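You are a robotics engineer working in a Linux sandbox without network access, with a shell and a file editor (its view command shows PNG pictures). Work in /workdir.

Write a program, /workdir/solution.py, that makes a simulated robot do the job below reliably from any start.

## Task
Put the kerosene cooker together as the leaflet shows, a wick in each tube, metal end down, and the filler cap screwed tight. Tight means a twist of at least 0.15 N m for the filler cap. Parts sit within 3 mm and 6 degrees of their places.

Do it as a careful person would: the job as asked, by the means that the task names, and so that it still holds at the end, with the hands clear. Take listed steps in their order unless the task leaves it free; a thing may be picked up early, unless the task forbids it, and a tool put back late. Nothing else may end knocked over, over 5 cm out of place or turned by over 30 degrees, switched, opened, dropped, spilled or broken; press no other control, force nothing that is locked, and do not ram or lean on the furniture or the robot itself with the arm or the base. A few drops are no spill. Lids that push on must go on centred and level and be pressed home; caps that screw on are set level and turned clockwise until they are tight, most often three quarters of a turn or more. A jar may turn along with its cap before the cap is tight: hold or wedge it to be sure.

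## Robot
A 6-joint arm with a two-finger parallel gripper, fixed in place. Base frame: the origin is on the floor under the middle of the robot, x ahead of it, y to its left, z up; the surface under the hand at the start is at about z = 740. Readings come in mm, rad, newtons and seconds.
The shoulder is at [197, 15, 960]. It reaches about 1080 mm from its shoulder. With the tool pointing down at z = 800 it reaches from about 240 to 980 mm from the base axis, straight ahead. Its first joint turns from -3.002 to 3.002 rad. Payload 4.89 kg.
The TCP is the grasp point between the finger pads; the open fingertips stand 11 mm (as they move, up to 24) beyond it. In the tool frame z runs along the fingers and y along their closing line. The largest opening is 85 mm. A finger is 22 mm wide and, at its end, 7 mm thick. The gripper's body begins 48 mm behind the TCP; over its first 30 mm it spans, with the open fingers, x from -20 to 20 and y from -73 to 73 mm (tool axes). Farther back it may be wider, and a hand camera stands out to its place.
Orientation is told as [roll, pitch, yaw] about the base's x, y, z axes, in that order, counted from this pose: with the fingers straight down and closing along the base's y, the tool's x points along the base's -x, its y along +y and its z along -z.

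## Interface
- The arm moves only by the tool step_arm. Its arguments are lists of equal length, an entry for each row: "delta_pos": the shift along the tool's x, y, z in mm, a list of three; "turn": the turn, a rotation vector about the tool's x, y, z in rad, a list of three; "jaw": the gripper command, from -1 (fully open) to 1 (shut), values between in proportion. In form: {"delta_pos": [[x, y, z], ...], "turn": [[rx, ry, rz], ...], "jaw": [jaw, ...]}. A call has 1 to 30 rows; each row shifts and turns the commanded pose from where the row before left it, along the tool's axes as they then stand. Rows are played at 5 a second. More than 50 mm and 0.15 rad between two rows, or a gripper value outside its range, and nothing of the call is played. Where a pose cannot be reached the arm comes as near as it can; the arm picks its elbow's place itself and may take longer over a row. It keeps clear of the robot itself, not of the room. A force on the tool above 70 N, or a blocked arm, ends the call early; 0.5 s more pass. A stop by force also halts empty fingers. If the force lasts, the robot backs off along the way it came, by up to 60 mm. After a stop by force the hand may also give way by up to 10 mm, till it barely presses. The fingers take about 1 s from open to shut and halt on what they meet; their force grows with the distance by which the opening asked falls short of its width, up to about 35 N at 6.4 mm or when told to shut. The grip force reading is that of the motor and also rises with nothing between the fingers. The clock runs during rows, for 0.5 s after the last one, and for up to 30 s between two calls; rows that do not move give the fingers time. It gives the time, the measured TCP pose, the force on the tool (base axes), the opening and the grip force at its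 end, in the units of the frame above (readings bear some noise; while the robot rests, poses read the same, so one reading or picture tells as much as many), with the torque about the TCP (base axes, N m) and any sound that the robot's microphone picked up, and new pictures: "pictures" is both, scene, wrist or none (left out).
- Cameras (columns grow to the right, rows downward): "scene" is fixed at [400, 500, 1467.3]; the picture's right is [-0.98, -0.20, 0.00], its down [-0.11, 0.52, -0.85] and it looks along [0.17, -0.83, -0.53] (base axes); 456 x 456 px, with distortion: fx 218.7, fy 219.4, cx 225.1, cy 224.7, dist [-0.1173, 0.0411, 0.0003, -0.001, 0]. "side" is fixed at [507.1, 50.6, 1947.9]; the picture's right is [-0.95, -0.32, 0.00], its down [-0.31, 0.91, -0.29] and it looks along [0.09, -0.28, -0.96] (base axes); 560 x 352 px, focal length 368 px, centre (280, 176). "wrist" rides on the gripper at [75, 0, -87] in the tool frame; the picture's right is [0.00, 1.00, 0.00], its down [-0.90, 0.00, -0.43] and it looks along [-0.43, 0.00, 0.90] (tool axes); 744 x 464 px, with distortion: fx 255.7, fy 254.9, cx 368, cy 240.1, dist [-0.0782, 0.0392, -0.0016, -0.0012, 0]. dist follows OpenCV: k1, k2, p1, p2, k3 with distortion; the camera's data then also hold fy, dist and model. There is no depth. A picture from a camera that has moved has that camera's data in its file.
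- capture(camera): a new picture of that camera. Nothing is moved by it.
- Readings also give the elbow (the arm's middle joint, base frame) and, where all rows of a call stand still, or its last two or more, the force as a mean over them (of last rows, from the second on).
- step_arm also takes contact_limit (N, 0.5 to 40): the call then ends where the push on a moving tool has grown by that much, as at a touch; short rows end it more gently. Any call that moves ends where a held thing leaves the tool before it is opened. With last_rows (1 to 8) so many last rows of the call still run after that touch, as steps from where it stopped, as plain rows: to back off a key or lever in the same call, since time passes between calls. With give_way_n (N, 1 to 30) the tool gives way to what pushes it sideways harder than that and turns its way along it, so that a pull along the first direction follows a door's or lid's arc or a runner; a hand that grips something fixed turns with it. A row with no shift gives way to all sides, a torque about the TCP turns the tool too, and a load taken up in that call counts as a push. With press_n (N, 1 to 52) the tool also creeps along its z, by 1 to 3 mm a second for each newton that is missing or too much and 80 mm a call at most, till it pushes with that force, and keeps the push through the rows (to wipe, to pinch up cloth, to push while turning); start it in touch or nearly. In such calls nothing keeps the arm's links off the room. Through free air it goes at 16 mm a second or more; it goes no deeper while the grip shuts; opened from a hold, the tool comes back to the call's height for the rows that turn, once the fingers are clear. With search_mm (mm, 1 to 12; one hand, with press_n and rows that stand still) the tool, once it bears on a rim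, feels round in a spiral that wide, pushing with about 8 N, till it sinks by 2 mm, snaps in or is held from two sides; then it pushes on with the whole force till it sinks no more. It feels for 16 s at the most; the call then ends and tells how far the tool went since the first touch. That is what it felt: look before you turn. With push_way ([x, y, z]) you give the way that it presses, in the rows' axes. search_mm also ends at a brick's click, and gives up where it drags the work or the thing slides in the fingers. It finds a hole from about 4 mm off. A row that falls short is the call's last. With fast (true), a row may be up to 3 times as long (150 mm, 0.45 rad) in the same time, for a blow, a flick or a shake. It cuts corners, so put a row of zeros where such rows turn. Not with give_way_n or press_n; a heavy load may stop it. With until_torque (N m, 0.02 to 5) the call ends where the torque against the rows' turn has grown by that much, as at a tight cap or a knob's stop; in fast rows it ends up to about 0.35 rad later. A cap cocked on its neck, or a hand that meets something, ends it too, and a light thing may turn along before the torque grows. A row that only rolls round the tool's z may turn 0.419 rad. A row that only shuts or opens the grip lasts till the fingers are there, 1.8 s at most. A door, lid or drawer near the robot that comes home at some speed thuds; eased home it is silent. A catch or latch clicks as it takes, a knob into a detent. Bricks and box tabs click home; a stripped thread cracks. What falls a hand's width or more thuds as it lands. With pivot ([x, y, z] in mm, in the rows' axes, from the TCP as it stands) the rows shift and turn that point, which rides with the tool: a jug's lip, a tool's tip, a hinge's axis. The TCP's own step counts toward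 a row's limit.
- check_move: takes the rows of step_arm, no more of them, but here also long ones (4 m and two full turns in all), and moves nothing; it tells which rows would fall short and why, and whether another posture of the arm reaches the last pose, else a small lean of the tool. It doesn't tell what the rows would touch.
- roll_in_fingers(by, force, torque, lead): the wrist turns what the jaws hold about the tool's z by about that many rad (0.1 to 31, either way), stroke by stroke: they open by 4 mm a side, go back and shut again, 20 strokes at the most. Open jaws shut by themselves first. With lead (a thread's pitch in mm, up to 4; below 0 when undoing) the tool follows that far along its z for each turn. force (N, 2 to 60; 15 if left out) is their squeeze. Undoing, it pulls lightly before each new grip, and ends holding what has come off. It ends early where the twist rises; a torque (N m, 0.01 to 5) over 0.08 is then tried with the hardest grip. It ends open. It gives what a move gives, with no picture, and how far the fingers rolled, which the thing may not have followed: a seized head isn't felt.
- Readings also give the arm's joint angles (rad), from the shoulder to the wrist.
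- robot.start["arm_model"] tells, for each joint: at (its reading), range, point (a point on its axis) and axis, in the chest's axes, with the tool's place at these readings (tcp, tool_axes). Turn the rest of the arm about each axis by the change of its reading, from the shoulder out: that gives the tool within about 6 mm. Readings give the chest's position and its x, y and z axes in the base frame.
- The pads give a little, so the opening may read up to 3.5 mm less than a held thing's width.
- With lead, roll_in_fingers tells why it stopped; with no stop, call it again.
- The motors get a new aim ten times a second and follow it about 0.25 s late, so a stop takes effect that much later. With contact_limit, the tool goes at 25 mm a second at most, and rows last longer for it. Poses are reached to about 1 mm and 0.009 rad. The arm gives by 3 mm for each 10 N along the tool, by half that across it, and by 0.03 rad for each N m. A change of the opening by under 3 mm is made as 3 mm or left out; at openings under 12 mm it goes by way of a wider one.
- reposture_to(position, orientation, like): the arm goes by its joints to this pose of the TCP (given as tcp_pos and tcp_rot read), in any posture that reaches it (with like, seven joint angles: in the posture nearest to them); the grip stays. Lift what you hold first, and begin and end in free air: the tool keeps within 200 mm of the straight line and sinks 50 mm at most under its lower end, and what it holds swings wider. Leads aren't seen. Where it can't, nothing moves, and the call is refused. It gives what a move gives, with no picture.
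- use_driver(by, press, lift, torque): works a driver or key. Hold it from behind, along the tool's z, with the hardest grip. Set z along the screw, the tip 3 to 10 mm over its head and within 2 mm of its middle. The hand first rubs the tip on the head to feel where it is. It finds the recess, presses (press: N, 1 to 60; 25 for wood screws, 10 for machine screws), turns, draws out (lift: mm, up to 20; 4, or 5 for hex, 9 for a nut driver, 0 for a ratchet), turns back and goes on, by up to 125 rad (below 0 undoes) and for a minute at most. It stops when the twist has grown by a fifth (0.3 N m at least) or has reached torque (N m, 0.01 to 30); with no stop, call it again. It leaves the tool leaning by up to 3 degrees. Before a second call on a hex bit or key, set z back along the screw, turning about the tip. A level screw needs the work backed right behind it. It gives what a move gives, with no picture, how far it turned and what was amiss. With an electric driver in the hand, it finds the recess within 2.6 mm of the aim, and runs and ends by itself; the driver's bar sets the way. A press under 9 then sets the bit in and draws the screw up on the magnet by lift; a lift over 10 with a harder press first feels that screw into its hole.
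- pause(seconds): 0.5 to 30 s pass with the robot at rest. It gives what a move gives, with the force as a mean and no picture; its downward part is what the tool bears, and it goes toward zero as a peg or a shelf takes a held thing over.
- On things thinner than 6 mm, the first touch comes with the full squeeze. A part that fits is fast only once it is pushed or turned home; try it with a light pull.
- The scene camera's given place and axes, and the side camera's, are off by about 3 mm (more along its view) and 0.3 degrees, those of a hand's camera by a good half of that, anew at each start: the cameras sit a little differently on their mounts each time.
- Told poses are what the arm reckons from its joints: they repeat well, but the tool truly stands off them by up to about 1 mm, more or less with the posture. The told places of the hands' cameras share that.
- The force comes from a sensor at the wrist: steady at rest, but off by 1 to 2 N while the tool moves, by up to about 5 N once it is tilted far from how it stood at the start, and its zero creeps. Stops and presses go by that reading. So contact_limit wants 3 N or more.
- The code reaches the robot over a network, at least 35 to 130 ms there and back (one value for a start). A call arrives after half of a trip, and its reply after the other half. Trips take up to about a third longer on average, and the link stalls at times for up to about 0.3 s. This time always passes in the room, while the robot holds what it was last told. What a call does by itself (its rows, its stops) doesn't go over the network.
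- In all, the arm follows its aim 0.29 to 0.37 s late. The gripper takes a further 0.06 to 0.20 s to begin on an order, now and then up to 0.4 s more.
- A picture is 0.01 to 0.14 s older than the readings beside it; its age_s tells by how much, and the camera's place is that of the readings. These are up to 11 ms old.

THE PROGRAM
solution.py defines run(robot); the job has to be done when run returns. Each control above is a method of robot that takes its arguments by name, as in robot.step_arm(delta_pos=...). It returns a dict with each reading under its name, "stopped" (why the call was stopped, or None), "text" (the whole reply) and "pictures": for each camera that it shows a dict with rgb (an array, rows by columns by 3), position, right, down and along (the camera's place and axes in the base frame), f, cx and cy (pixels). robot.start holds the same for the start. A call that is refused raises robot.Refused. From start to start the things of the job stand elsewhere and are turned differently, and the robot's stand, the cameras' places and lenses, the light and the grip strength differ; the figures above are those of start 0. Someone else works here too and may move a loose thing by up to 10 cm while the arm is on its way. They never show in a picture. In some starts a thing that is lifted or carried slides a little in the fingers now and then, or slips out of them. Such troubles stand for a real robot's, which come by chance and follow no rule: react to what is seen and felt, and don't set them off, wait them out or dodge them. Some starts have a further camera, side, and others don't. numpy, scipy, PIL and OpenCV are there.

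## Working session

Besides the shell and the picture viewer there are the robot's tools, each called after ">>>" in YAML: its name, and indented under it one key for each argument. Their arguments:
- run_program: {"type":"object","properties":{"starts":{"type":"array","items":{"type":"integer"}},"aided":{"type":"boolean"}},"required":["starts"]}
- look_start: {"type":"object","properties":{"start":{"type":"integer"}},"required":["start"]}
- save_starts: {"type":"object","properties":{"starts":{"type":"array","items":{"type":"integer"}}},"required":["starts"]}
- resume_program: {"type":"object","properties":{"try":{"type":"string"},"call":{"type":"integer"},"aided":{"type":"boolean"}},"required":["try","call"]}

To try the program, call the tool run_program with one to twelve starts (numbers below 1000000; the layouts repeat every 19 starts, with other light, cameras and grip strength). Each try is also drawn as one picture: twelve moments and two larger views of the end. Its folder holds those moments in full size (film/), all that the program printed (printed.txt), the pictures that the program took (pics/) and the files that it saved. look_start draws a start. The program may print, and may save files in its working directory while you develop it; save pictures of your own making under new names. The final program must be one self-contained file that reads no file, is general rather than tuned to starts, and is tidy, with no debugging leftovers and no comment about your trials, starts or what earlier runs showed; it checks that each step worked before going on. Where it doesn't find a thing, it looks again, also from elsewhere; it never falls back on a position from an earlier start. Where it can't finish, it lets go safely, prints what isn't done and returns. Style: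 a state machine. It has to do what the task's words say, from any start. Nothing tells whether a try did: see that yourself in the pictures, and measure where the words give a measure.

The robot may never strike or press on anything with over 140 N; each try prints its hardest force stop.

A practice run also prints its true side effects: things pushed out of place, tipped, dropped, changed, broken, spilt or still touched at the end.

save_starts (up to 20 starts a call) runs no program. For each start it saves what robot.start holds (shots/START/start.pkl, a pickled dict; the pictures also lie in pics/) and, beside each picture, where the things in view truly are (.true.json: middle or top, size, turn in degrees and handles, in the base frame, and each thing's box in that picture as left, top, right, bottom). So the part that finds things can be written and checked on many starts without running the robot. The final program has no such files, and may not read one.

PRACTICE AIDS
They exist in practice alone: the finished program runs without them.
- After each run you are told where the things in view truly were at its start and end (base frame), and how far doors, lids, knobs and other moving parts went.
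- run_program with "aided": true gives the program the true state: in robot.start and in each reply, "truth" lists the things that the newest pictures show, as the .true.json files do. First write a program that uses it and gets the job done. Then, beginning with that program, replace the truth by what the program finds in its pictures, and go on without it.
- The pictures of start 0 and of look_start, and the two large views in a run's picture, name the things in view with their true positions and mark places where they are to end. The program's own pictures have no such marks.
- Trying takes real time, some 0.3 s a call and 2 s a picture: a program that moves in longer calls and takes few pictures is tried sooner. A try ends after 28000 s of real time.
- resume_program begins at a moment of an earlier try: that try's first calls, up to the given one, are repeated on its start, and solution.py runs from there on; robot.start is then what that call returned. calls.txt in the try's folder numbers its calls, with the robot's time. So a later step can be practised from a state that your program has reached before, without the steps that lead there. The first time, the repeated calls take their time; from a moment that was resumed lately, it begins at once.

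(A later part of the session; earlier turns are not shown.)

```bash
cd /workdir && cat build.sh && wc -l src/* dev.py dev_drop.py
```

```text
#!/bin/bash
cd /workdir; cat src/[a-z]_*.py "$@" > solution.py; python3 -c "import solution"
  141 src/a_geometry.py
  163 src/b_arm.py
  222 src/c_vision.py
  306 src/d_parts.py
  225 src/e_bench.py
  146 src/f_search.py
  566 src/g_job.py
   72 dev.py
   37 dev_drop.py
 1878 total
```

```bash
cd /workdir && cat src/a_geometry.py src/b_arm.py
```

```text
"""Assembles the kerosene cooker in the leaflet's order, by wrist camera and touch.

Lengths are in mm, angles in rad, forces in N. A part's frame has its origin in
the middle of its underside and z along its axis; the tank's x points at its neck.
"""
from collections import namedtuple
from dataclasses import dataclass
from itertools import product

import cv2
import numpy as np
from scipy.spatial.transform import Rotation

# ---------------------------------------------------------------- geometry

X, Y, Z = np.eye(3)
TOOL_DOWN = np.diag([-1.0, 1.0, -1.0])


def turn(vector):
    return Rotation.from_rotvec(vector).as_matrix()


def turn_vector(matrix):
    return Rotation.from_matrix(matrix).as_rotvec()


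def unit(v):
    return v / np.linalg.norm(v, axis=-1, keepdims=True)


def heading(angle):
    return np.stack([np.cos(angle), np.sin(angle), np.zeros_like(angle)], axis=-1)


def bearing(v):
    return np.arctan2(v[1], v[0])


def wrap(angle, period=2 * np.pi):
    return (angle + period / 2) % period - period / 2


def apart(a, b):
    """Horizontal distance."""
    return np.linalg.norm((np.asarray(a) - b)[..., :2], axis=-1)


def swing(a, b):
    """The shortest rotation that takes direction a to direction b."""
    axis = np.cross(a, b)
    size = np.linalg.norm(axis)
    return turn(axis / size * np.arctan2(size, a @ b)) if size > 1e-9 else np.eye(3)


class Pose:
    def __init__(self, p=(0, 0, 0), R=None):
        self.p = np.array(p, float)
        self.R = np.eye(3) if R is None else R

    def __mul__(self, other):
        return Pose(self.at(other.p), self.R @ other.R)

    def inv(self):
        return Pose(-self.R.T @ self.p, self.R.T)

    def at(self, points):
        return np.asarray(points, float) @ self.R.T + self.p

    def local(self, points):
        return (np.asarray(points, float) - self.p) @ self.R

    def shifted(self, by):
        return Pose(self.p + by, self.R)

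    @property
    def yaw(self):
        return bearing(self.R[:, 0])

    @property
    def tilt(self):
        return np.arccos(np.clip(self.R[2, 2], -1, 1))

    @property
    def tumbled(self):
        return self.tilt > 0.6


def upright(p, yaw=0.0):
    return Pose(p, turn(Z * yaw))


def pointing(yaw, lean=0.0):
    """Tool axes with the camera behind and the fingers leaning toward the bearing yaw."""
    return turn(Z * yaw) @ turn(-Y * lean) @ TOOL_DOWN


def in_boxes(eye, points, boxes):
    """Whether the sight line from eye to each point passes through one of the boxes."""
    ray = points - eye
    ray = np.where(np.abs(ray) < 1e-9, 1e-9, ray)
    hit = np.zeros(points.shape[:-1], bool)
    for low, high in boxes:
        a, b = (low - eye) / ray, (high - eye) / ray
        near, far = np.minimum(a, b).max(-1), np.maximum(a, b).min(-1)
        hit |= (near < far) & (near < 1) & (far > 0)
    return hit


def drum(radius, bottom, top, bore=0.0, at=(0, 0)):
    """An upright cylinder or tube; parts are modelled as a few of them."""
    return np.array(at[:2], float), radius, bottom, top, bore


def in_drums(eye, points, drums):
    """Whether the sight line from eye to each point passes through one of the drums."""
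    ray = points - eye
    rise = np.where(np.abs(ray[..., 2]) < 1e-9, 1e-9, ray[..., 2])
    run = (ray[..., :2] ** 2).sum(-1) + 1e-9
    hit = np.zeros(points.shape[:-1], bool)
    for at, radius, bottom, top, bore in drums:
        a, b = (bottom + 0.4 - eye[2]) / rise, (top - 0.4 - eye[2]) / rise
        first, last = np.maximum(np.minimum(a, b), 0), np.minimum(np.maximum(a, b), 1)
        nearest = np.clip(ray[..., :2] @ (at - eye[:2]) / run, first, last)
        gaps = [apart(ray[..., :2] * t[..., None], at - eye[:2]) for t in (nearest, first, last)]
        hit |= (first < last) & (gaps[0] < radius - 0.4) & (np.maximum(*gaps[1:]) > bore + 0.4)
    return hit


def from_drums(points, drums):
    """Distance of each point from the nearest of the drums, below zero inside."""
    least = np.full(points.shape[:-1], np.inf)
    for at, radius, bottom, top, bore in drums:
        out = apart(points[..., :2], at)
        side = np.maximum(out - radius, bore - out) if bore else out - radius
        end = np.maximum(points[..., 2] - top, bottom - points[..., 2])
        least = np.minimum(least, np.where((side > 0) & (end > 0), np.hypot(side, end),
                                           np.maximum(side, end)))
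    return least


# ---------------------------------------------------------------- arm and hand

FULL_OPENING = 85.0
CAMERA_IN_TOOL = np.array([75.0, 0.0, -87.0])
POSITION_STEP, ANGLE_STEP = 1.0, 0.009
STILL = (np.zeros(3), np.zeros(3))

# The distance from shoulder to wrist, the angles of the first and last joint, points on the wrist.
Posture = namedtuple("Posture", "span first roll wrist")


def tip_reach(opening):
    """How far the fingertips stand beyond the TCP."""
    return 24.2 - 13.2 * (max(opening - 10, 0) / 75) ** 2.2


def hand_boxes(opening):
    """The fingers, their links and the palm as boxes in the tool frame."""
    half, tip = opening / 2, tip_reach(opening)
    right = [((-11, half, tip - 14), (11, half + 8, tip)),
             ((-11, half, tip - 38), (11, half + 13, tip - 14)),
             ((-15, half, tip - 58), (15, half + 31, tip - 38)),
             ((-20, 0, -85), (20, max(half + 31, 62), tip - 58))]
    left = [((a[0], -b[1], a[2]), (b[0], -a[1], b[2])) for a, b in right]
    palm = [((-38, -45, -200), (38, 45, -66))]
    return [(np.array(a, float), np.array(b, float)) for a, b in right + left + palm]


def hand_points(opening):
    """Points on the hand and its camera, in the tool frame."""
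    camera = (np.array([40.0, -32, -125]), np.array([100.0, 32, -70]))
    clouds = []
    for low, high in hand_boxes(opening) + [camera]:
        axes = [np.linspace(a, b, int((b - a) / 13) + 2) for a, b in zip(low, high)]
        cloud = np.stack(np.meshgrid(*axes), -1).reshape(-1, 3)
        clouds.append(cloud[np.isclose(cloud, low).any(1) | np.isclose(cloud, high).any(1)])
    return np.vstack(clouds)


class Arm:
    """Moves the tool to absolute poses and keeps the newest readings."""

    def __init__(self, robot):
        self.robot = robot
        self.let_slip = False
        self._read(robot.start)
        self.aim = self.pose
        self.opening = self.width if self.reply["grasp_force"] < 10 else 0.0
        self._measure_links(robot.start["arm_model"], robot.start["chest position"])

    def _measure_links(self, model, chest):
        joints, across = np.array(model["point"]), np.array(model["axis"][1])
        self.hub = joints[0] + chest
        self.offset = abs((joints[6] - joints[0]) @ across)
        self.length = sum(np.linalg.norm(np.cross(joints[b] - joints[a], across))
                          for a, b in ((1, 3), (3, 4)))
        self.wrist_link = np.linalg.norm(joints[6] - joints[5]) / np.sqrt(2)
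        self.tool_link = np.linalg.norm(np.cross(model["tcp"] - joints[5], model["axis"][5]))
        self.roll_range = model["range"][6][1]

    def _read(self, reply):
        self.reply = reply
        self.pose = Pose(reply["tcp_pos"],
                         Rotation.from_euler("xyz", reply["tcp_rot"]).as_matrix() @ TOOL_DOWN)
        self.width = reply["grip_width"]
        self.force = np.array(reply["ft_force"], float)
        self.torque = np.array(reply["torque"], float)
        self.stopped = reply["stopped"] or next((key for key in reply if "out of reach" in key), "")
        self.let_slip |= "left the tool" in self.stopped

    def posture(self, pose):
        along = pose.R[:, 2]
        wrist = pose.p - self.tool_link * along - self.hub
        first = bearing(wrist) - np.arcsin(min(1, self.offset / np.hypot(*wrist[:2])))
        across = heading(first + np.pi / 2)
        link = unit(np.cross(across, along))
        span = wrist + self.wrist_link * link - self.offset * across
        roll = np.arctan2(along @ np.cross(link, pose.R[:, 0]), link @ pose.R[:, 0])
        return Posture(np.linalg.norm(span), first, roll, [self.hub + span + k * across for k in (-25, 30, 85, 134)])

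    def reaches(self, pose, spare=8.0, roll_spare=0.15):
        span, first, roll, _ = self.posture(pose)
        return 250 < span < self.length - spare and abs(first) < 1.8 and abs(roll) < self.roll_range - roll_spare

    def outward(self, p):
        """The yaw at which the last joint is in the middle of its range, for a place."""
        return bearing(p - self.hub) - np.arcsin(min(1, self.offset / apart(p, self.hub)))

    def play(self, rows, **options):
        """Plays rows of (shift, turn) in tool axes; False if they were stopped."""
        jaw = float(np.clip(1 - 2 * self.opening / FULL_OPENING, -1, 1))
        for first in range(0, len(rows), 30):
            batch = rows[first:first + 30]
            self._read(self.robot.step_arm(delta_pos=[list(map(float, row[0])) for row in batch],
                                           turn=[list(map(float, row[1])) for row in batch],
                                           jaw=[jaw] * len(batch), **options))
            for shift, spin in batch:
                self.aim = self.aim * Pose(shift, turn(spin))
            if self.stopped or "press_n" in options or "give_way_n" in options:
                self.aim = self.pose
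            if self.stopped:
                return False
        return True

    def line(self, start, goal, step=40.0, angle=0.13):
        """Poses along the straight line, rolling the way that the last joint can go."""
        roll = self.posture(start).roll - self.posture(goal).roll
        tip = swing(start.R[:, 2], goal.R[:, 2])
        spin = turn_vector((tip @ start.R).T @ goal.R)[2]
        spin -= 2 * np.pi * np.round((spin + roll) / (2 * np.pi))
        tip = turn_vector(tip)
        count = int(max(1, np.ceil(np.linalg.norm(goal.p - start.p) / step),
                        np.ceil(np.hypot(spin, np.linalg.norm(tip)) / angle)))
        return [Pose(start.p + t * (goal.p - start.p), turn(t * tip) @ start.R @ turn(Z * t * spin))
                for t in np.linspace(0, 1, count + 1)[1:]]

    def move(self, *goals, step=40.0, angle=0.13, rest=1, **options):
        poses = [self.aim]
        for goal in goals:
            poses += self.line(poses[-1], goal, step, angle)
        steps = [a.inv() * b for a, b in zip(poses, poses[1:])]
        return self.play([(s.p, turn_vector(s.R)) for s in steps] + [STILL] * rest, **options)

    def settle(self, goal, point=(0, 0, 0)):
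        """Brings a point of the tool to the motors' nearest step to where goal has it."""
        point = np.array(point, float)
        for _ in range(3):
            spin = turn_vector(goal.R @ self.pose.R.T)
            spin = np.round(spin / ANGLE_STEP / 1.3) * ANGLE_STEP
            shift = goal.at(point) - self.pose.p - turn(spin) @ self.pose.R @ point
            shift = np.round(shift / POSITION_STEP / 1.15) * POSITION_STEP
            if not (shift[:2].any() or spin.any() or abs(shift[2]) > 1):
                break
            if np.linalg.norm(shift) > 20 or np.linalg.norm(spin) > 0.1:
                return False
            aim = self.aim
            if not self.play([(aim.R.T @ shift, aim.R.T @ spin), STILL]):
                return False
            self.aim = goal
        return True

    def feel(self, shift, limit=4.0, step=4.0):
        """Moves by a shift in base axes until something pushes back; True if it did."""
        return not self.move(self.aim.shifted(shift), step=step, rest=0, contact_limit=limit)

    def feel_round(self):
        """Presses down and feels in a spiral for the hole that the held part has missed."""
        self.play([STILL] * 3, press_n=8, search_mm=5, push_way=list(self.pose.R.T @ -Z))

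    def grip(self, opening):
        self.opening, self.let_slip = opening, False
        self.play([STILL] * 2)

    def roll(self, **options):
        """Turns what is between the fingers, stroke by stroke; tells by how much."""
        self._read(self.robot.roll_in_fingers(**options))
        self.aim = self.pose
        return abs(self.reply["fingers rolled"])

    def picture(self):
        return self.robot.capture(camera="wrist")["pictures"]["wrist"]
```

```bash
cd /workdir && cat src/c_vision.py
```

```text
# ---------------------------------------------------------------- fitting outlines to pictures

# How the colour changes across an edge, going outward; ANY takes a change of any kind.
ANY = np.zeros(3)
LIGHTER = np.full(3, 1 / 3)
REDDER = np.array([0.8, -0.8, 0.0])
YELLOWER = np.array([0.5, 0.5, -1.0])
PALER = np.array([-0.3, -0.3, 1.0])


class View:
    """A picture, its camera, and the hand as it stood in it."""

    def __init__(self, picture, mount, tool, opening):
        self.rgb = np.asarray(picture["rgb"], np.float32)
        axes = np.array([picture["right"], picture["down"], picture["along"]], float).T
        self.told = Pose(picture["position"], turn(turn_vector(axes)))
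        self.camera = self.told * mount
        self.focal = np.array([picture["f"], picture.get("fy", picture["f"])])
        self.centre = np.array([picture["cx"], picture["cy"]])
        self.lens = np.array(picture.get("dist", np.zeros(5)), float)
        self.tool, self.opening = tool, opening
        self._smoothed = {}

    def pixel(self, q):
        """Where points given in the camera's frame appear."""
        depth = np.maximum(q[..., 2], 1.0)
        x, y = np.clip(q[..., 0] / depth, -3, 3), np.clip(q[..., 1] / depth, -3, 3)
        k1, k2, p1, p2, k3 = self.lens
        r2 = x * x + y * y
        gain = 1 + r2 * (k1 + r2 * (k2 + r2 * k3))
        return np.stack([x * gain + 2 * p1 * x * y + p2 * (r2 + 2 * x * x),
                         y * gain + 2 * p2 * x * y + p1 * (r2 + 2 * y * y)], -1) * self.focal + self.centre

    def project(self, points):
        return self.pixel(self.camera.local(points))

    def sees(self, points, blockers=()):
        """Whether points are in the picture and hidden neither by the hand nor by blockers."""
        uv = self.project(points)
        size = np.array(self.rgb.shape[1::-1])
        clear = np.all((uv > 4) & (uv < size - 5), axis=-1)
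        boxes = [(low - 1, high + 1) for low, high in hand_boxes(self.opening)]
        clear &= ~in_boxes(self.tool.local(self.camera.p), self.tool.local(points), boxes)
        for thing in blockers:
            clear &= ~in_drums(thing.pose.local(self.camera.p), thing.pose.local(points), thing.kind.drums)
        return clear

    def free_pixels(self):
        """1 where the picture shows something else than the hand, 0 elsewhere."""
        free = np.pad(np.ones(np.subtract(self.rgb.shape[:2], 8), np.uint8), 4)
        for low, high in hand_boxes(self.opening)[:-1]:
            cloud = np.stack(np.meshgrid(*np.linspace(low - 2, high + 2, 4).T), -1).reshape(-1, 3)
            uv = np.clip(self.project(self.tool.at(cloud)), -2000, 2000).astype(np.int32)
            cv2.fillConvexPoly(free, cv2.convexHull(uv), 0)
        return free

    def colours(self, uv, blur=0.6):
        if blur not in self._smoothed:
            self._smoothed[blur] = cv2.GaussianBlur(self.rgb, (0, 0), blur)
        flat = uv.reshape(-1, 2).astype(np.float32)
        grid = np.pad(flat, ((0, -len(flat) % 512), (0, 0))).reshape(-1, 512, 2)
        values = cv2.remap(self._smoothed[blur], grid, None, cv2.INTER_LINEAR,
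                           borderMode=cv2.BORDER_REPLICATE)
        return values.reshape(-1, 3)[:len(flat)].reshape(uv.shape[:-1] + (3,))

    def shades(self, points, blockers):
        """The colours of the points that are in sight; none unless most of them are."""
        seen = self.sees(points, blockers)
        return self.colours(self.project(points), 1.0)[seen & (seen.mean() > 0.6)]


class Sketch:
    """Collects the edges of a part that show from one eye point, in the part's frame."""

    def __init__(self, eye):
        self.eye = eye
        self.pieces = []

    def add(self, points, along, outward, tint, side=0):
        """side 1 keeps the edges of faces turned to the eye, -1 those of faces turned away."""
        rows = np.stack(np.broadcast_arrays(points, along, outward, tint), axis=1)
        facing = ((self.eye - rows[:, 0]) * rows[:, 2]).sum(1)
        self.pieces.append(rows[side * facing >= 0])

    def rim(self, radius, z, tint, side=0, at=(0, 0, 0), count=18):
        angles = np.linspace(0, 2 * np.pi, int(np.clip(radius * 2.5, count, 120)), endpoint=False)
        out = heading(angles)
        self.add(np.add(at, z * Z) + radius * out, heading(angles + np.pi / 2), out, tint, side)

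    def flanks(self, radius, bottom, top, tint, at=(0, 0, 0)):
        distance = apart(self.eye, at)
        if distance > radius + 12:
            heights = np.linspace(bottom, top, int(max(3, (top - bottom) / 3)))[:, None] * Z
            for sign in (-1, 1):
                out = heading(bearing(self.eye - at) + sign * np.arccos(radius / distance))
                self.add(heights + at + radius * out, Z, out, tint)

    def cylinder(self, radius, bottom, top, tint):
        """A cylinder about the axis, from whatever side."""
        self.flanks(radius, bottom + 1, top - 1, tint)
        angles = np.linspace(0, 2 * np.pi, int(np.clip(radius * 2.5, 18, 120)), endpoint=False)
        out, along = heading(angles), heading(angles + np.pi / 2)
        for z, end in ((bottom, -Z), (top, Z)):
            sight = self.eye - z * Z - radius * out
            side_shows, end_shows = (sight * out).sum(1) > 0, sight @ end > 0
            for edge, change in ((side_shows ^ end_shows, tint), (side_shows & end_shows, ANY)):
                self.add(z * Z + radius * out[edge], along[edge], out[edge] + end, change)

    def line(self, start, end, outward, tint, side=0):
        count = int(max(3, np.linalg.norm(end - start) / 2.5))
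        self.add(np.linspace(start, end, count), unit(end - start), outward, tint, side)


class Edges:
    """The visible edge points of a thing at a pose, as one view shows them."""

    def __init__(self, view, thing, pose, blockers=()):
        rows = thing.edges(pose, view.camera.p)
        rows = rows[view.sees(pose.at(rows[:, 0]), blockers)]
        self.view, self.local, self.tint = view, rows[:, 0], rows[:, 3]
        self.points = pose.at(self.local)
        self.uv = view.project(self.points)
        along, outward = (view.project(pose.at(self.local + 0.1 * rows[:, k])) - self.uv for k in (1, 2))
        self.along = unit(along + 1e-12)
        self.normal = self.along[:, ::-1] * [1, -1]
        self.normal *= np.where((outward * self.normal).sum(1) < 0, -1, 1)[:, None]

    def contrast(self, change):
        """Colour changes (..., point, rgb) weighed by what each edge should show."""
        return np.where(self.tint.any(axis=1), (change * self.tint).sum(-1),
                        np.linalg.norm(change, axis=-1) / 1.7)

    def search(self, reach):
        """Offset (pixels, along the normal) and weight of the best edge near each point."""
        steps = np.arange(-reach - 1, reach + 1.01, 0.5)
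        uv = self.uv + steps[:, None, None] * self.normal
        profile = sum(self.view.colours(uv + k * self.along) for k in (-0.8, 0, 0.8)) / 3
        slope, places = self.contrast(profile[2:] - profile[:-2]), steps[1:-1]
        peak = (slope[1:-1] >= slope[:-2]) & (slope[1:-1] >= slope[2:])
        nearness = np.exp(-0.5 * (places[1:-1, None] / reach) ** 2)
        best = np.argmax(peak * slope[1:-1] * nearness, axis=0)
        index = np.arange(len(best))
        a, b, c = (slope[best + k, index] for k in range(3))
        offset = places[best + 1] + 0.25 * np.clip((a - c) / np.minimum(a - 2 * b + c, -1e-6), -2, 2)
        return offset, peak[best, index] * np.clip((b - 2) / 8, 0, 1)

    def slopes(self):
        """Change of each point's offset with its place in the camera's frame."""
        q = self.view.camera.local(self.points)
        return q, np.stack([((self.view.pixel(q + 0.01 * e) - self.uv) * self.normal).sum(1) / 0.01
                            for e in (X, Y, Z)], axis=1)


def scan(views, thing, pose, changes, blockers=(), blur=1.0):
    """Edge evidence, from 0 to 1, for a thing at pose shifted by each of changes."""
    total, count = np.zeros(len(changes)), 0
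    for view in views:
        edges = Edges(view, thing, pose, blockers)
        if len(edges.uv):
            uv = view.project(edges.points + changes[:, None])
            across = edges.normal * max(1.0, blur)
            contrast = edges.contrast(view.colours(uv + across, blur) - view.colours(uv - across, blur))
            total += (contrast / (np.abs(contrast) + 12)).sum(1)
            count += len(edges.uv)
    return total / max(count, 8)


def shifts(radius, step, a=X, b=Y):
    line = np.arange(-(radius // step), radius // step + 1) * step
    i, j = (g.ravel() for g in np.meshgrid(line, line))
    keep = np.hypot(i, j) <= radius + 1e-6
    return i[keep, None] * a + j[keep, None] * b


class Fit:
    """Fits a thing's pose, and if asked the camera's mount, to the edges in some views.

    slack is how far the pose may be off, as shifts along and turns about the axes of
    the frame about (the thing's own if left out).
    """

    def __init__(self, views, thing, pose, slack, blockers=(), reaches=(4, 3, 2, 1.5),
                 about=None, mount=None, mount_slack=(0,) * 6):
        about = about or pose
        self.pose, self.mount, self.quality, self.count = pose, mount, 0.0, 0
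        self.spread = np.array(slack, float)
        prior = 1 / np.maximum(np.concatenate([slack, mount_slack]), 1e-6) ** 2
        change = np.zeros(12)
        for reach in reaches:
            rows, offsets, weights = [], [], []
            for view in views:
                edges = Edges(view, thing, self.pose, blockers)
                if len(edges.uv):
                    q, by_camera = edges.slopes()
                    by_part = by_camera @ view.camera.R.T @ about.R
                    rows.append(np.hstack([by_part, np.cross(about.local(edges.points), by_part),
                                           -by_camera, -np.cross(q, by_camera)]))
                    offset, weight = edges.search(reach)
                    offsets.append(offset)
                    weights.append(weight)
            if not rows:
                return
            rows, offsets, weights = np.vstack(rows), np.concatenate(offsets), np.concatenate(weights)
            step = np.zeros(12)
            for _ in range(6):
                trust = weights / (1 + ((offsets - rows @ step) / (0.35 * reach)) ** 2)
                normal = (rows.T * trust) @ rows + np.diag(prior)
                step = np.linalg.solve(normal, (rows.T * trust) @ offsets - prior * change)
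            change += step
            moved = about * Pose(change[:3], turn(change[3:6])) * about.inv() * pose
            self.pose = Pose(moved.p, turn(turn_vector(moved.R)))
            if mount is not None:
                self.mount = mount * Pose(change[6:9], turn(change[9:]))
                for view in views:
                    view.camera = view.told * self.mount
        self.count = len(weights)
        agreeing = weights * (np.abs(offsets - rows @ step) < 0.9)
        self.quality = agreeing.sum() / max(self.count, 20 * len(views))
        self.spread = np.sqrt(np.diag(np.linalg.inv(normal)))[:6]
```

```bash
cd /workdir && cat src/d_parts.py
```

```text
# ---------------------------------------------------------------- the parts

TABLE = 740.0
TUBES = [36 * heading(np.radians(30 + 60 * k)) + 96 * Z for k in range(6)]
SOCKETS = [100 * heading(np.radians(60 + 120 * k)) + 75 * Z for k in range(3)]
NECK = np.array([98.0, 0.0, 100.0])
RING_HOLES = [100 * heading(np.radians(60 + 120 * k)) for k in range(3)]
ROUND = 36
SIDE = np.pi / 2


def tank_outline(sketch):
    sketch.rim(121.5, 48.5, -REDDER, side=-1)
    sketch.rim(66, 95, REDDER)
    sketch.rim(10.2, 0, LIGHTER, at=NECK)
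    sketch.rim(13.5, 0, ANY, side=-1, at=NECK)
    for socket in SOCKETS:
        sketch.rim(6.9, 0, X, at=socket)
    for tube in TUBES:
        sketch.rim(8, 0.5, -YELLOWER, at=tube)
        sketch.rim(5.55, -0.3, Y, at=tube)


def strainer_outline(sketch):
    sketch.rim(12.8, 29, ANY, side=-1)
    sketch.rim(12.9, 27.2, -YELLOWER, side=1)
    sketch.rim(7.9, 29, ANY)


def cap_outline(sketch):
    sketch.rim(16.4, 17, -YELLOWER, side=-1)
    sketch.rim(16.1, 17, ANY, side=1)
    sketch.rim(16.9, 0.3, -YELLOWER, side=1)
    sketch.flanks(17.1, 2, 14, -YELLOWER)


def wick_outline(sketch):
    sketch.rim(4.9, 62, -Z, side=-1)
    sketch.rim(4.9, 62, ANY, side=1)
    sketch.rim(4.9, 12.5, -LIGHTER, side=1)
    sketch.flanks(4.8, 14, 60, ANY)


def inner_outline(sketch):
    sketch.rim(28, 80.2, ANY, side=-1)
    sketch.rim(28, 78.7, ANY, side=1)


def outer_outline(sketch):
    sketch.rim(48.9, 80, ANY)
    sketch.rim(46.6, 80, LIGHTER)
    sketch.rim(46.6, 0.3, ANY, side=-1)
    sketch.flanks(49, 4, 70, ANY)


def shield_outline(sketch):
    sketch.rim(63.8, 89.7, ANY)
    sketch.rim(61.6, 90, ANY, side=1)
    sketch.rim(64, 0, ANY, side=1)
    sketch.rim(61.4, 0.5, ANY, side=-1)


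def leg_outline(sketch):
    sketch.rim(6.8, 142.3, ANY)
    sketch.rim(6.5, 142, ANY, side=1, count=50)
    sketch.rim(11.9, 19.5, ANY)
    sketch.flanks(6.5, 32, 138, ANY)


def ring_outline(sketch):
    sketch.rim(68, 3, REDDER, side=1)
    sketch.rim(68, 1, REDDER, side=-1)
    sketch.rim(117.2, 18, -REDDER, side=-1)
    sketch.rim(117.2, 0, -REDDER, side=1)
    for hole in RING_HOLES:
        sketch.rim(5, 3, REDDER, at=hole)


def grate_outline(sketch):
    for radius, tint, top_side in ((67, X, -1), (60, ANY, 1)):
        sketch.rim(radius, 10.6, tint, side=top_side)
        sketch.rim(radius, 0, tint, side=-top_side)
    for k in range(4):
        along, across = heading(k * np.pi / 2), heading((k + 1) * np.pi / 2)
        for z, side in ((28, -1), (11.5, 1)):
            for sign in (-1, 1):
                face = z * Z + sign * 3.5 * across
                sketch.line(face + 28 * along, face + 54 * along, sign * across, X, side)
                sketch.line(face + 72 * along, face + 85 * along, sign * across, X, side)
            for sign, radius in ((-1, 25.5), (1, 87.7)):
                end = z * Z + radius * along
                sketch.line(end - 2 * across, end + 2 * across, sign * along, X, side)


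def block_outline(length, width, height):
    def outline(sketch):
        for out, along, reach, span in ((X, Y, length, width), (Y, X, width, length)):
            for sign in (-1, 1):
                for z, side in ((height, -1), (0, 1)):
                    middle = sign * reach / 2 * out + z * Z
                    sketch.line(middle - (span / 2 - 2) * along, middle + (span / 2 - 2) * along,
                                sign * out, -YELLOWER, side)
    return outline


def cylinders(*pieces):
    """The outline of a part that lies on its side or stands on its head."""
    def outline(sketch):
        for piece in pieces:
            sketch.cylinder(*piece)
    return outline


def open_below(view, kind, pose, blockers):
    """Votes on whether a hollow part is the right way round: its top is plain, its inside mottled."""
    for z, end in ((0, -1), (kind.height, 1)):
        if end * unit(view.camera.p - pose.at(z * Z)) @ pose.R[:, 2] > 0.08:
            grey = view.shades(pose.at(shifts(0.75 * kind.radius, 1.5) + z * Z), blockers).mean(1)
            if len(grey):
                yield end * (0.12 - grey.std() / grey.mean()) / 0.06


def steel_below(view, kind, pose, blockers):
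    """Votes on whether a wick is the right way round: its metal end is bluer than its middle."""
    near = kind.radius * heading(bearing(pose.local(view.camera.p)))
    foot, middle, head = (view.shades(pose.at(near + np.arange(z, z + 7)[:, None] * Z), blockers)
                          for z in (3, 28, 52))
    for rgb, sign in ((foot, 1), (head, -1)):
        if len(rgb) and len(middle):
            yield sign * ((unit(middle.mean(0)) - unit(rgb.mean(0))) @ YELLOWER - 0.025) / 0.025


@dataclass(eq=False)
class Kind:
    """What is known of a kind of part: its looks and bulk, how to hold it, where it goes."""
    name: str
    outline: object
    drums: list
    turns: int = ROUND          # the turns about its axis in which it looks the same
    likeness: float = 0.16      # the least evidence on which a search takes something for it
    sway: float = 0.0           # how far it may lean where it stands
    tumbles: tuple = ()         # the tilts at which it can come to rest after a fall
    tumbled_outline: object = None
    ends: object = None         # tells its ends apart, where its outline hardly does
    pinch: tuple = ()           # where it is held to be stood up again
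    holds: tuple = ()           # (place of the fingertips, yaw of the tool) in its frame
    leans: tuple = (0.0,)       # leans of the tool with which it may be held
    width: float = 0.0          # between the fingers
    opening: float = 0.0        # to take it
    release: float = 0.0        # to let it go
    seats: tuple = ()           # its places in the tank's frame
    entry: float = 0.0          # from this height over its seat on, it may touch something
    guided: float = 0.0         # from this height down, it can only slide home

    @property
    def height(self):
        return max(d[3] for d in self.drums)

    @property
    def radius(self):
        return max(np.linalg.norm(d[0]) + d[1] for d in self.drums)

    @property
    def oblong(self):
        return self.turns == 2

    def resting(self, tilt, place, yaw):
        """Its pose on the table with its middle over a place and its axis tilted toward a bearing."""
        R = turn(Z * yaw) @ turn(Y * tilt)
        p = place - self.height / 2 * R[:, 2]
        return Pose([*p[:2], TABLE - (self.points() @ R[2]).min()], R)

    def grips(self):
        """Pairs of lean and tool pose in the part's frame."""
        for tips, yaw in self.holds:
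            for lean in self.leans:
                axes = pointing(yaw, lean)
                yield lean, Pose(tips - axes[:, 2] * tip_reach(self.width), axes)

    def turning_grips(self, tilt):
        """Grips on the fallen part, each with the tilt at which it can be set down.

        The tool leans one way to take it and the other way to set it down, which gives it
        a quarter turn; an upright tool only moves it to a better place.
        """
        flipped, pinch = tilt > 2.5, np.array(self.pinch, float)
        if flipped:
            pinch[2] = self.height - pinch[2]
        turned = self.tumbles[0] if flipped else 0.0
        ways = [(turned, 0.0, 0.62 - SIDE), (turned, 0.0, 0.78 - SIDE), (turned, np.pi, 0.62)]
        if not pinch[1]:
            ways += [(tilt, 0.0, 0.0), (tilt, np.pi, 0.0)]
        for new_tilt, yaw, lean in ways:
            rests = [self.resting(t, np.zeros(3), 0.0) for t in (tilt, new_tilt)]
            axes = rests[0].R.T @ pointing(yaw, lean)
            tips = (pinch if lean or flipped else self.height / 2 * Z) + 9 * axes[:, 2]
            for rest in rests:
                corner = rest.at(tips)[2] - 11 * abs(rest.R[2] @ axes[:, 0])
                tips = tips + max(TABLE + 1.5 - corner, 0) * rest.R[2]
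            yield Pose(tips - axes[:, 2] * tip_reach(self.width), axes), new_tilt

    def points(self):
        """Points on its surface."""
        return np.vstack([np.append(at, z) + radius * heading(np.linspace(0, 6.28, int(radius / 3) + 4))
                          for at, radius, bottom, top, _ in self.drums
                          for z in np.linspace(bottom, top, int((top - bottom) / 25) + 2)])


def either_wall(radius, z):
    return tuple(((0, side * radius, z), 0.0) for side in (-1, 1))


TANK = Kind("tank", tank_outline,
            [drum(121.5, 0, 48), drum(100, 48, 58), drum(66, 89, 95), drum(26, 95, 103),
             drum(46, 95, 103, 43), drum(61, 95, 103, 58), drum(13.5, 50, 99.5, at=NECK)]
            + [drum(10, 50, 74.5, at=socket) for socket in SOCKETS], turns=1, likeness=0.04)
STRAINER = Kind("strainer", strainer_outline, [drum(9, 0, 27), drum(13, 27, 29)], tumbles=(1.48, np.pi),
                tumbled_outline=cylinders((8.4, 0, 27, PALER), (12.9, 27, 29, PALER)), pinch=(0, 0, 22),
                holds=(((0, 0, 23), 0.0),), leans=(0.0, 0.3), width=24.4, opening=42, release=36,
                seats=(Pose(NECK - 26 * Z),), entry=26, guided=15)
CAP = Kind("filler cap", cap_outline, [drum(17.2, 0, 16.5)], tumbles=(SIDE, np.pi),
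           tumbled_outline=cylinders((17.1, 0, 16.5, PALER)), ends=open_below, pinch=(0, 0, 8),
           holds=(((0, 0, 5), 0.0),), leans=(0.0, 0.3), width=34.8, opening=52, release=44,
           seats=(Pose(NECK - 5 * Z),), entry=8, guided=4)
WICK = Kind("wick", wick_outline, [drum(5, 0, 62)], sway=0.02, tumbles=(SIDE, np.pi),
            tumbled_outline=cylinders((4.8, 0, 12.5, YELLOWER), (4.9, 12.5, 62, -Z)), ends=steel_below, pinch=(0, 0, 48),
            holds=(((0, 0, 51), 0.0),), leans=(0.0, 0.2, 0.4, -0.2), width=10, opening=24, release=18,
            seats=tuple(Pose(tube - 41 * Z) for tube in TUBES), entry=41, guided=24)
INNER = Kind("inner sleeve", inner_outline, [drum(28, 0, 80.2)], tumbles=(SIDE, np.pi),
             tumbled_outline=cylinders((27.7, 0, 80.2, ANY)), ends=open_below, pinch=(0, 0, 56),
             holds=(((0, 0, 58), 0.0),), leans=(0.0, 0.3), width=56, opening=76, release=68,
             seats=(Pose(95 * Z),), entry=22, guided=4)
OUTER = Kind("outer sleeve", outer_outline, [drum(49, 0, 80, 46.5)], tumbles=(SIDE,),
             tumbled_outline=cylinders((49, 0, 80, ANY)), pinch=(0, 47.8, 74),
             holds=either_wall(47.8, 51), leans=(0.0, 0.3), width=2.5, opening=24, release=9,
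             seats=(Pose(95 * Z),), entry=84, guided=4.5)
SHIELD = Kind("heat shield", shield_outline, [drum(64, 0, 90, 61.5)], tumbles=(SIDE,),
              tumbled_outline=cylinders((64, 0, 90, ANY)), pinch=(0, 62.8, 84),
              holds=either_wall(62.8, 68), leans=(0.0, 0.3), width=2.5, opening=24, release=9,
              seats=(Pose(95 * Z),), entry=84, guided=4.5)
LEG = Kind("leg", leg_outline, [drum(6.5, 0, 142), drum(11.7, 18, 19.5), drum(4, 142, 156)], sway=0.02,
           tumbles=(1.61,), tumbled_outline=cylinders((6.5, 0, 18, ANY), (11.8, 18, 21, LIGHTER),
                                                       (6.5, 21, 142, LIGHTER), (4, 142, 150, ANY)), pinch=(0, 0, 84),
           holds=(((0, 0, 108), 0.0),), leans=(0.0, 0.25, 0.5, 0.75), width=13, opening=30, release=24,
           seats=tuple(Pose(socket - 18 * Z) for socket in SOCKETS), entry=18, guided=9)
RING = Kind("top ring", ring_outline, [drum(117.2, 0, 3, 68), drum(117.2, 3, 18, 113)], turns=3, likeness=0.07,
            holds=tuple((92.6 * heading(a) + Z, a + side * np.pi / 2)
                        for a in np.radians([-40, -20, 0, 20, 40]) for side in (-1, 1)),
            width=49.5, opening=60, release=59, seats=(Pose(200 * Z),), entry=15, guided=5)
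GRATE = Kind("grate", grate_outline,
             [drum(67, 0, 10.6, 60)] + [drum(3.5, 11, 28, at=r * heading(k * np.pi / 2))
                                        for k in range(4) for r in range(29, 86, 7)], turns=4, likeness=0.05,
             holds=(((36, 0, 10), 0.0), ((36, 0, 10), np.pi)), leans=(0.0, 0.3),
             width=7, opening=26, release=20, seats=(upright(197 * Z, np.pi / 4),), entry=6, guided=3)
WICK_HOLDER = Kind("wick holder", block_outline(200, 45, 26),
                   [drum(22.5, 0, 26, at=(x, 0)) for x in np.linspace(-77, 77, 8)], turns=2, likeness=0.12)
LEG_HOLDER = Kind("leg holder", block_outline(130, 50, 28),
                  [drum(25, 0, 28, at=(x, 0)) for x in np.linspace(-40, 40, 5)], turns=2, likeness=0.12)
STORES = {WICK_HOLDER: (WICK, [Pose((34 * (k - 2.5), 0, 6)) for k in range(6)]),
          LEG_HOLDER: (LEG, [Pose((45 * (k - 1), 0, 10)) for k in range(3)])}
PLAINEST_FIRST = [TANK, RING, WICK_HOLDER, LEG_HOLDER, SHIELD, GRATE, OUTER, INNER, CAP, STRAINER]
LEAFLET_ORDER = [STRAINER, CAP] + [WICK] * 6 + [INNER, OUTER, SHIELD] + [LEG] * 3 + [RING, GRATE]


class Thing:
    """A part, holder or the tank where it is thought to be, with the parts that it carries."""

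    def __init__(self, kind, pose=None):
        self.kind, self.pose = kind, pose or Pose()
        self.base, self.seat, self.riders = None, None, []

    def place(self, pose):
        self.pose = pose
        for rider in self.riders:
            rider.pose = pose * rider.seat

    def put_on(self, base, seat):
        self.base, self.seat, self.pose = base, seat, base.pose * seat
        base.riders.append(self)

    def take_off(self):
        if self.base:
            self.base.riders.remove(self)
        self.base = self.seat = None

    @property
    def middle(self):
        return self.pose.at(self.kind.height / 2 * Z)

    def edges(self, pose, eye):
        """Rows of (point, along, outward, tint), in its own frame, of the edges that show at a pose."""
        members = [(self.kind, Pose())] + [(rider.kind, rider.seat) for rider in self.riders]
        eye, pieces = pose.local(eye), []
        for kind, seat in members:
            sketch = Sketch(seat.local(eye))
            (pose.tumbled and kind.tumbled_outline or kind.outline)(sketch)
            rows = np.concatenate(sketch.pieces)
            rows[:, :3] = rows[:, :3] @ seat.R.T
            rows[:, 0] += seat.p
            pieces.append(rows)
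        rows = np.concatenate(pieces)
        for kind, seat in members:
            rows = rows[~in_drums(seat.local(eye), seat.local(rows[:, 0]), kind.drums)]
        return rows
```

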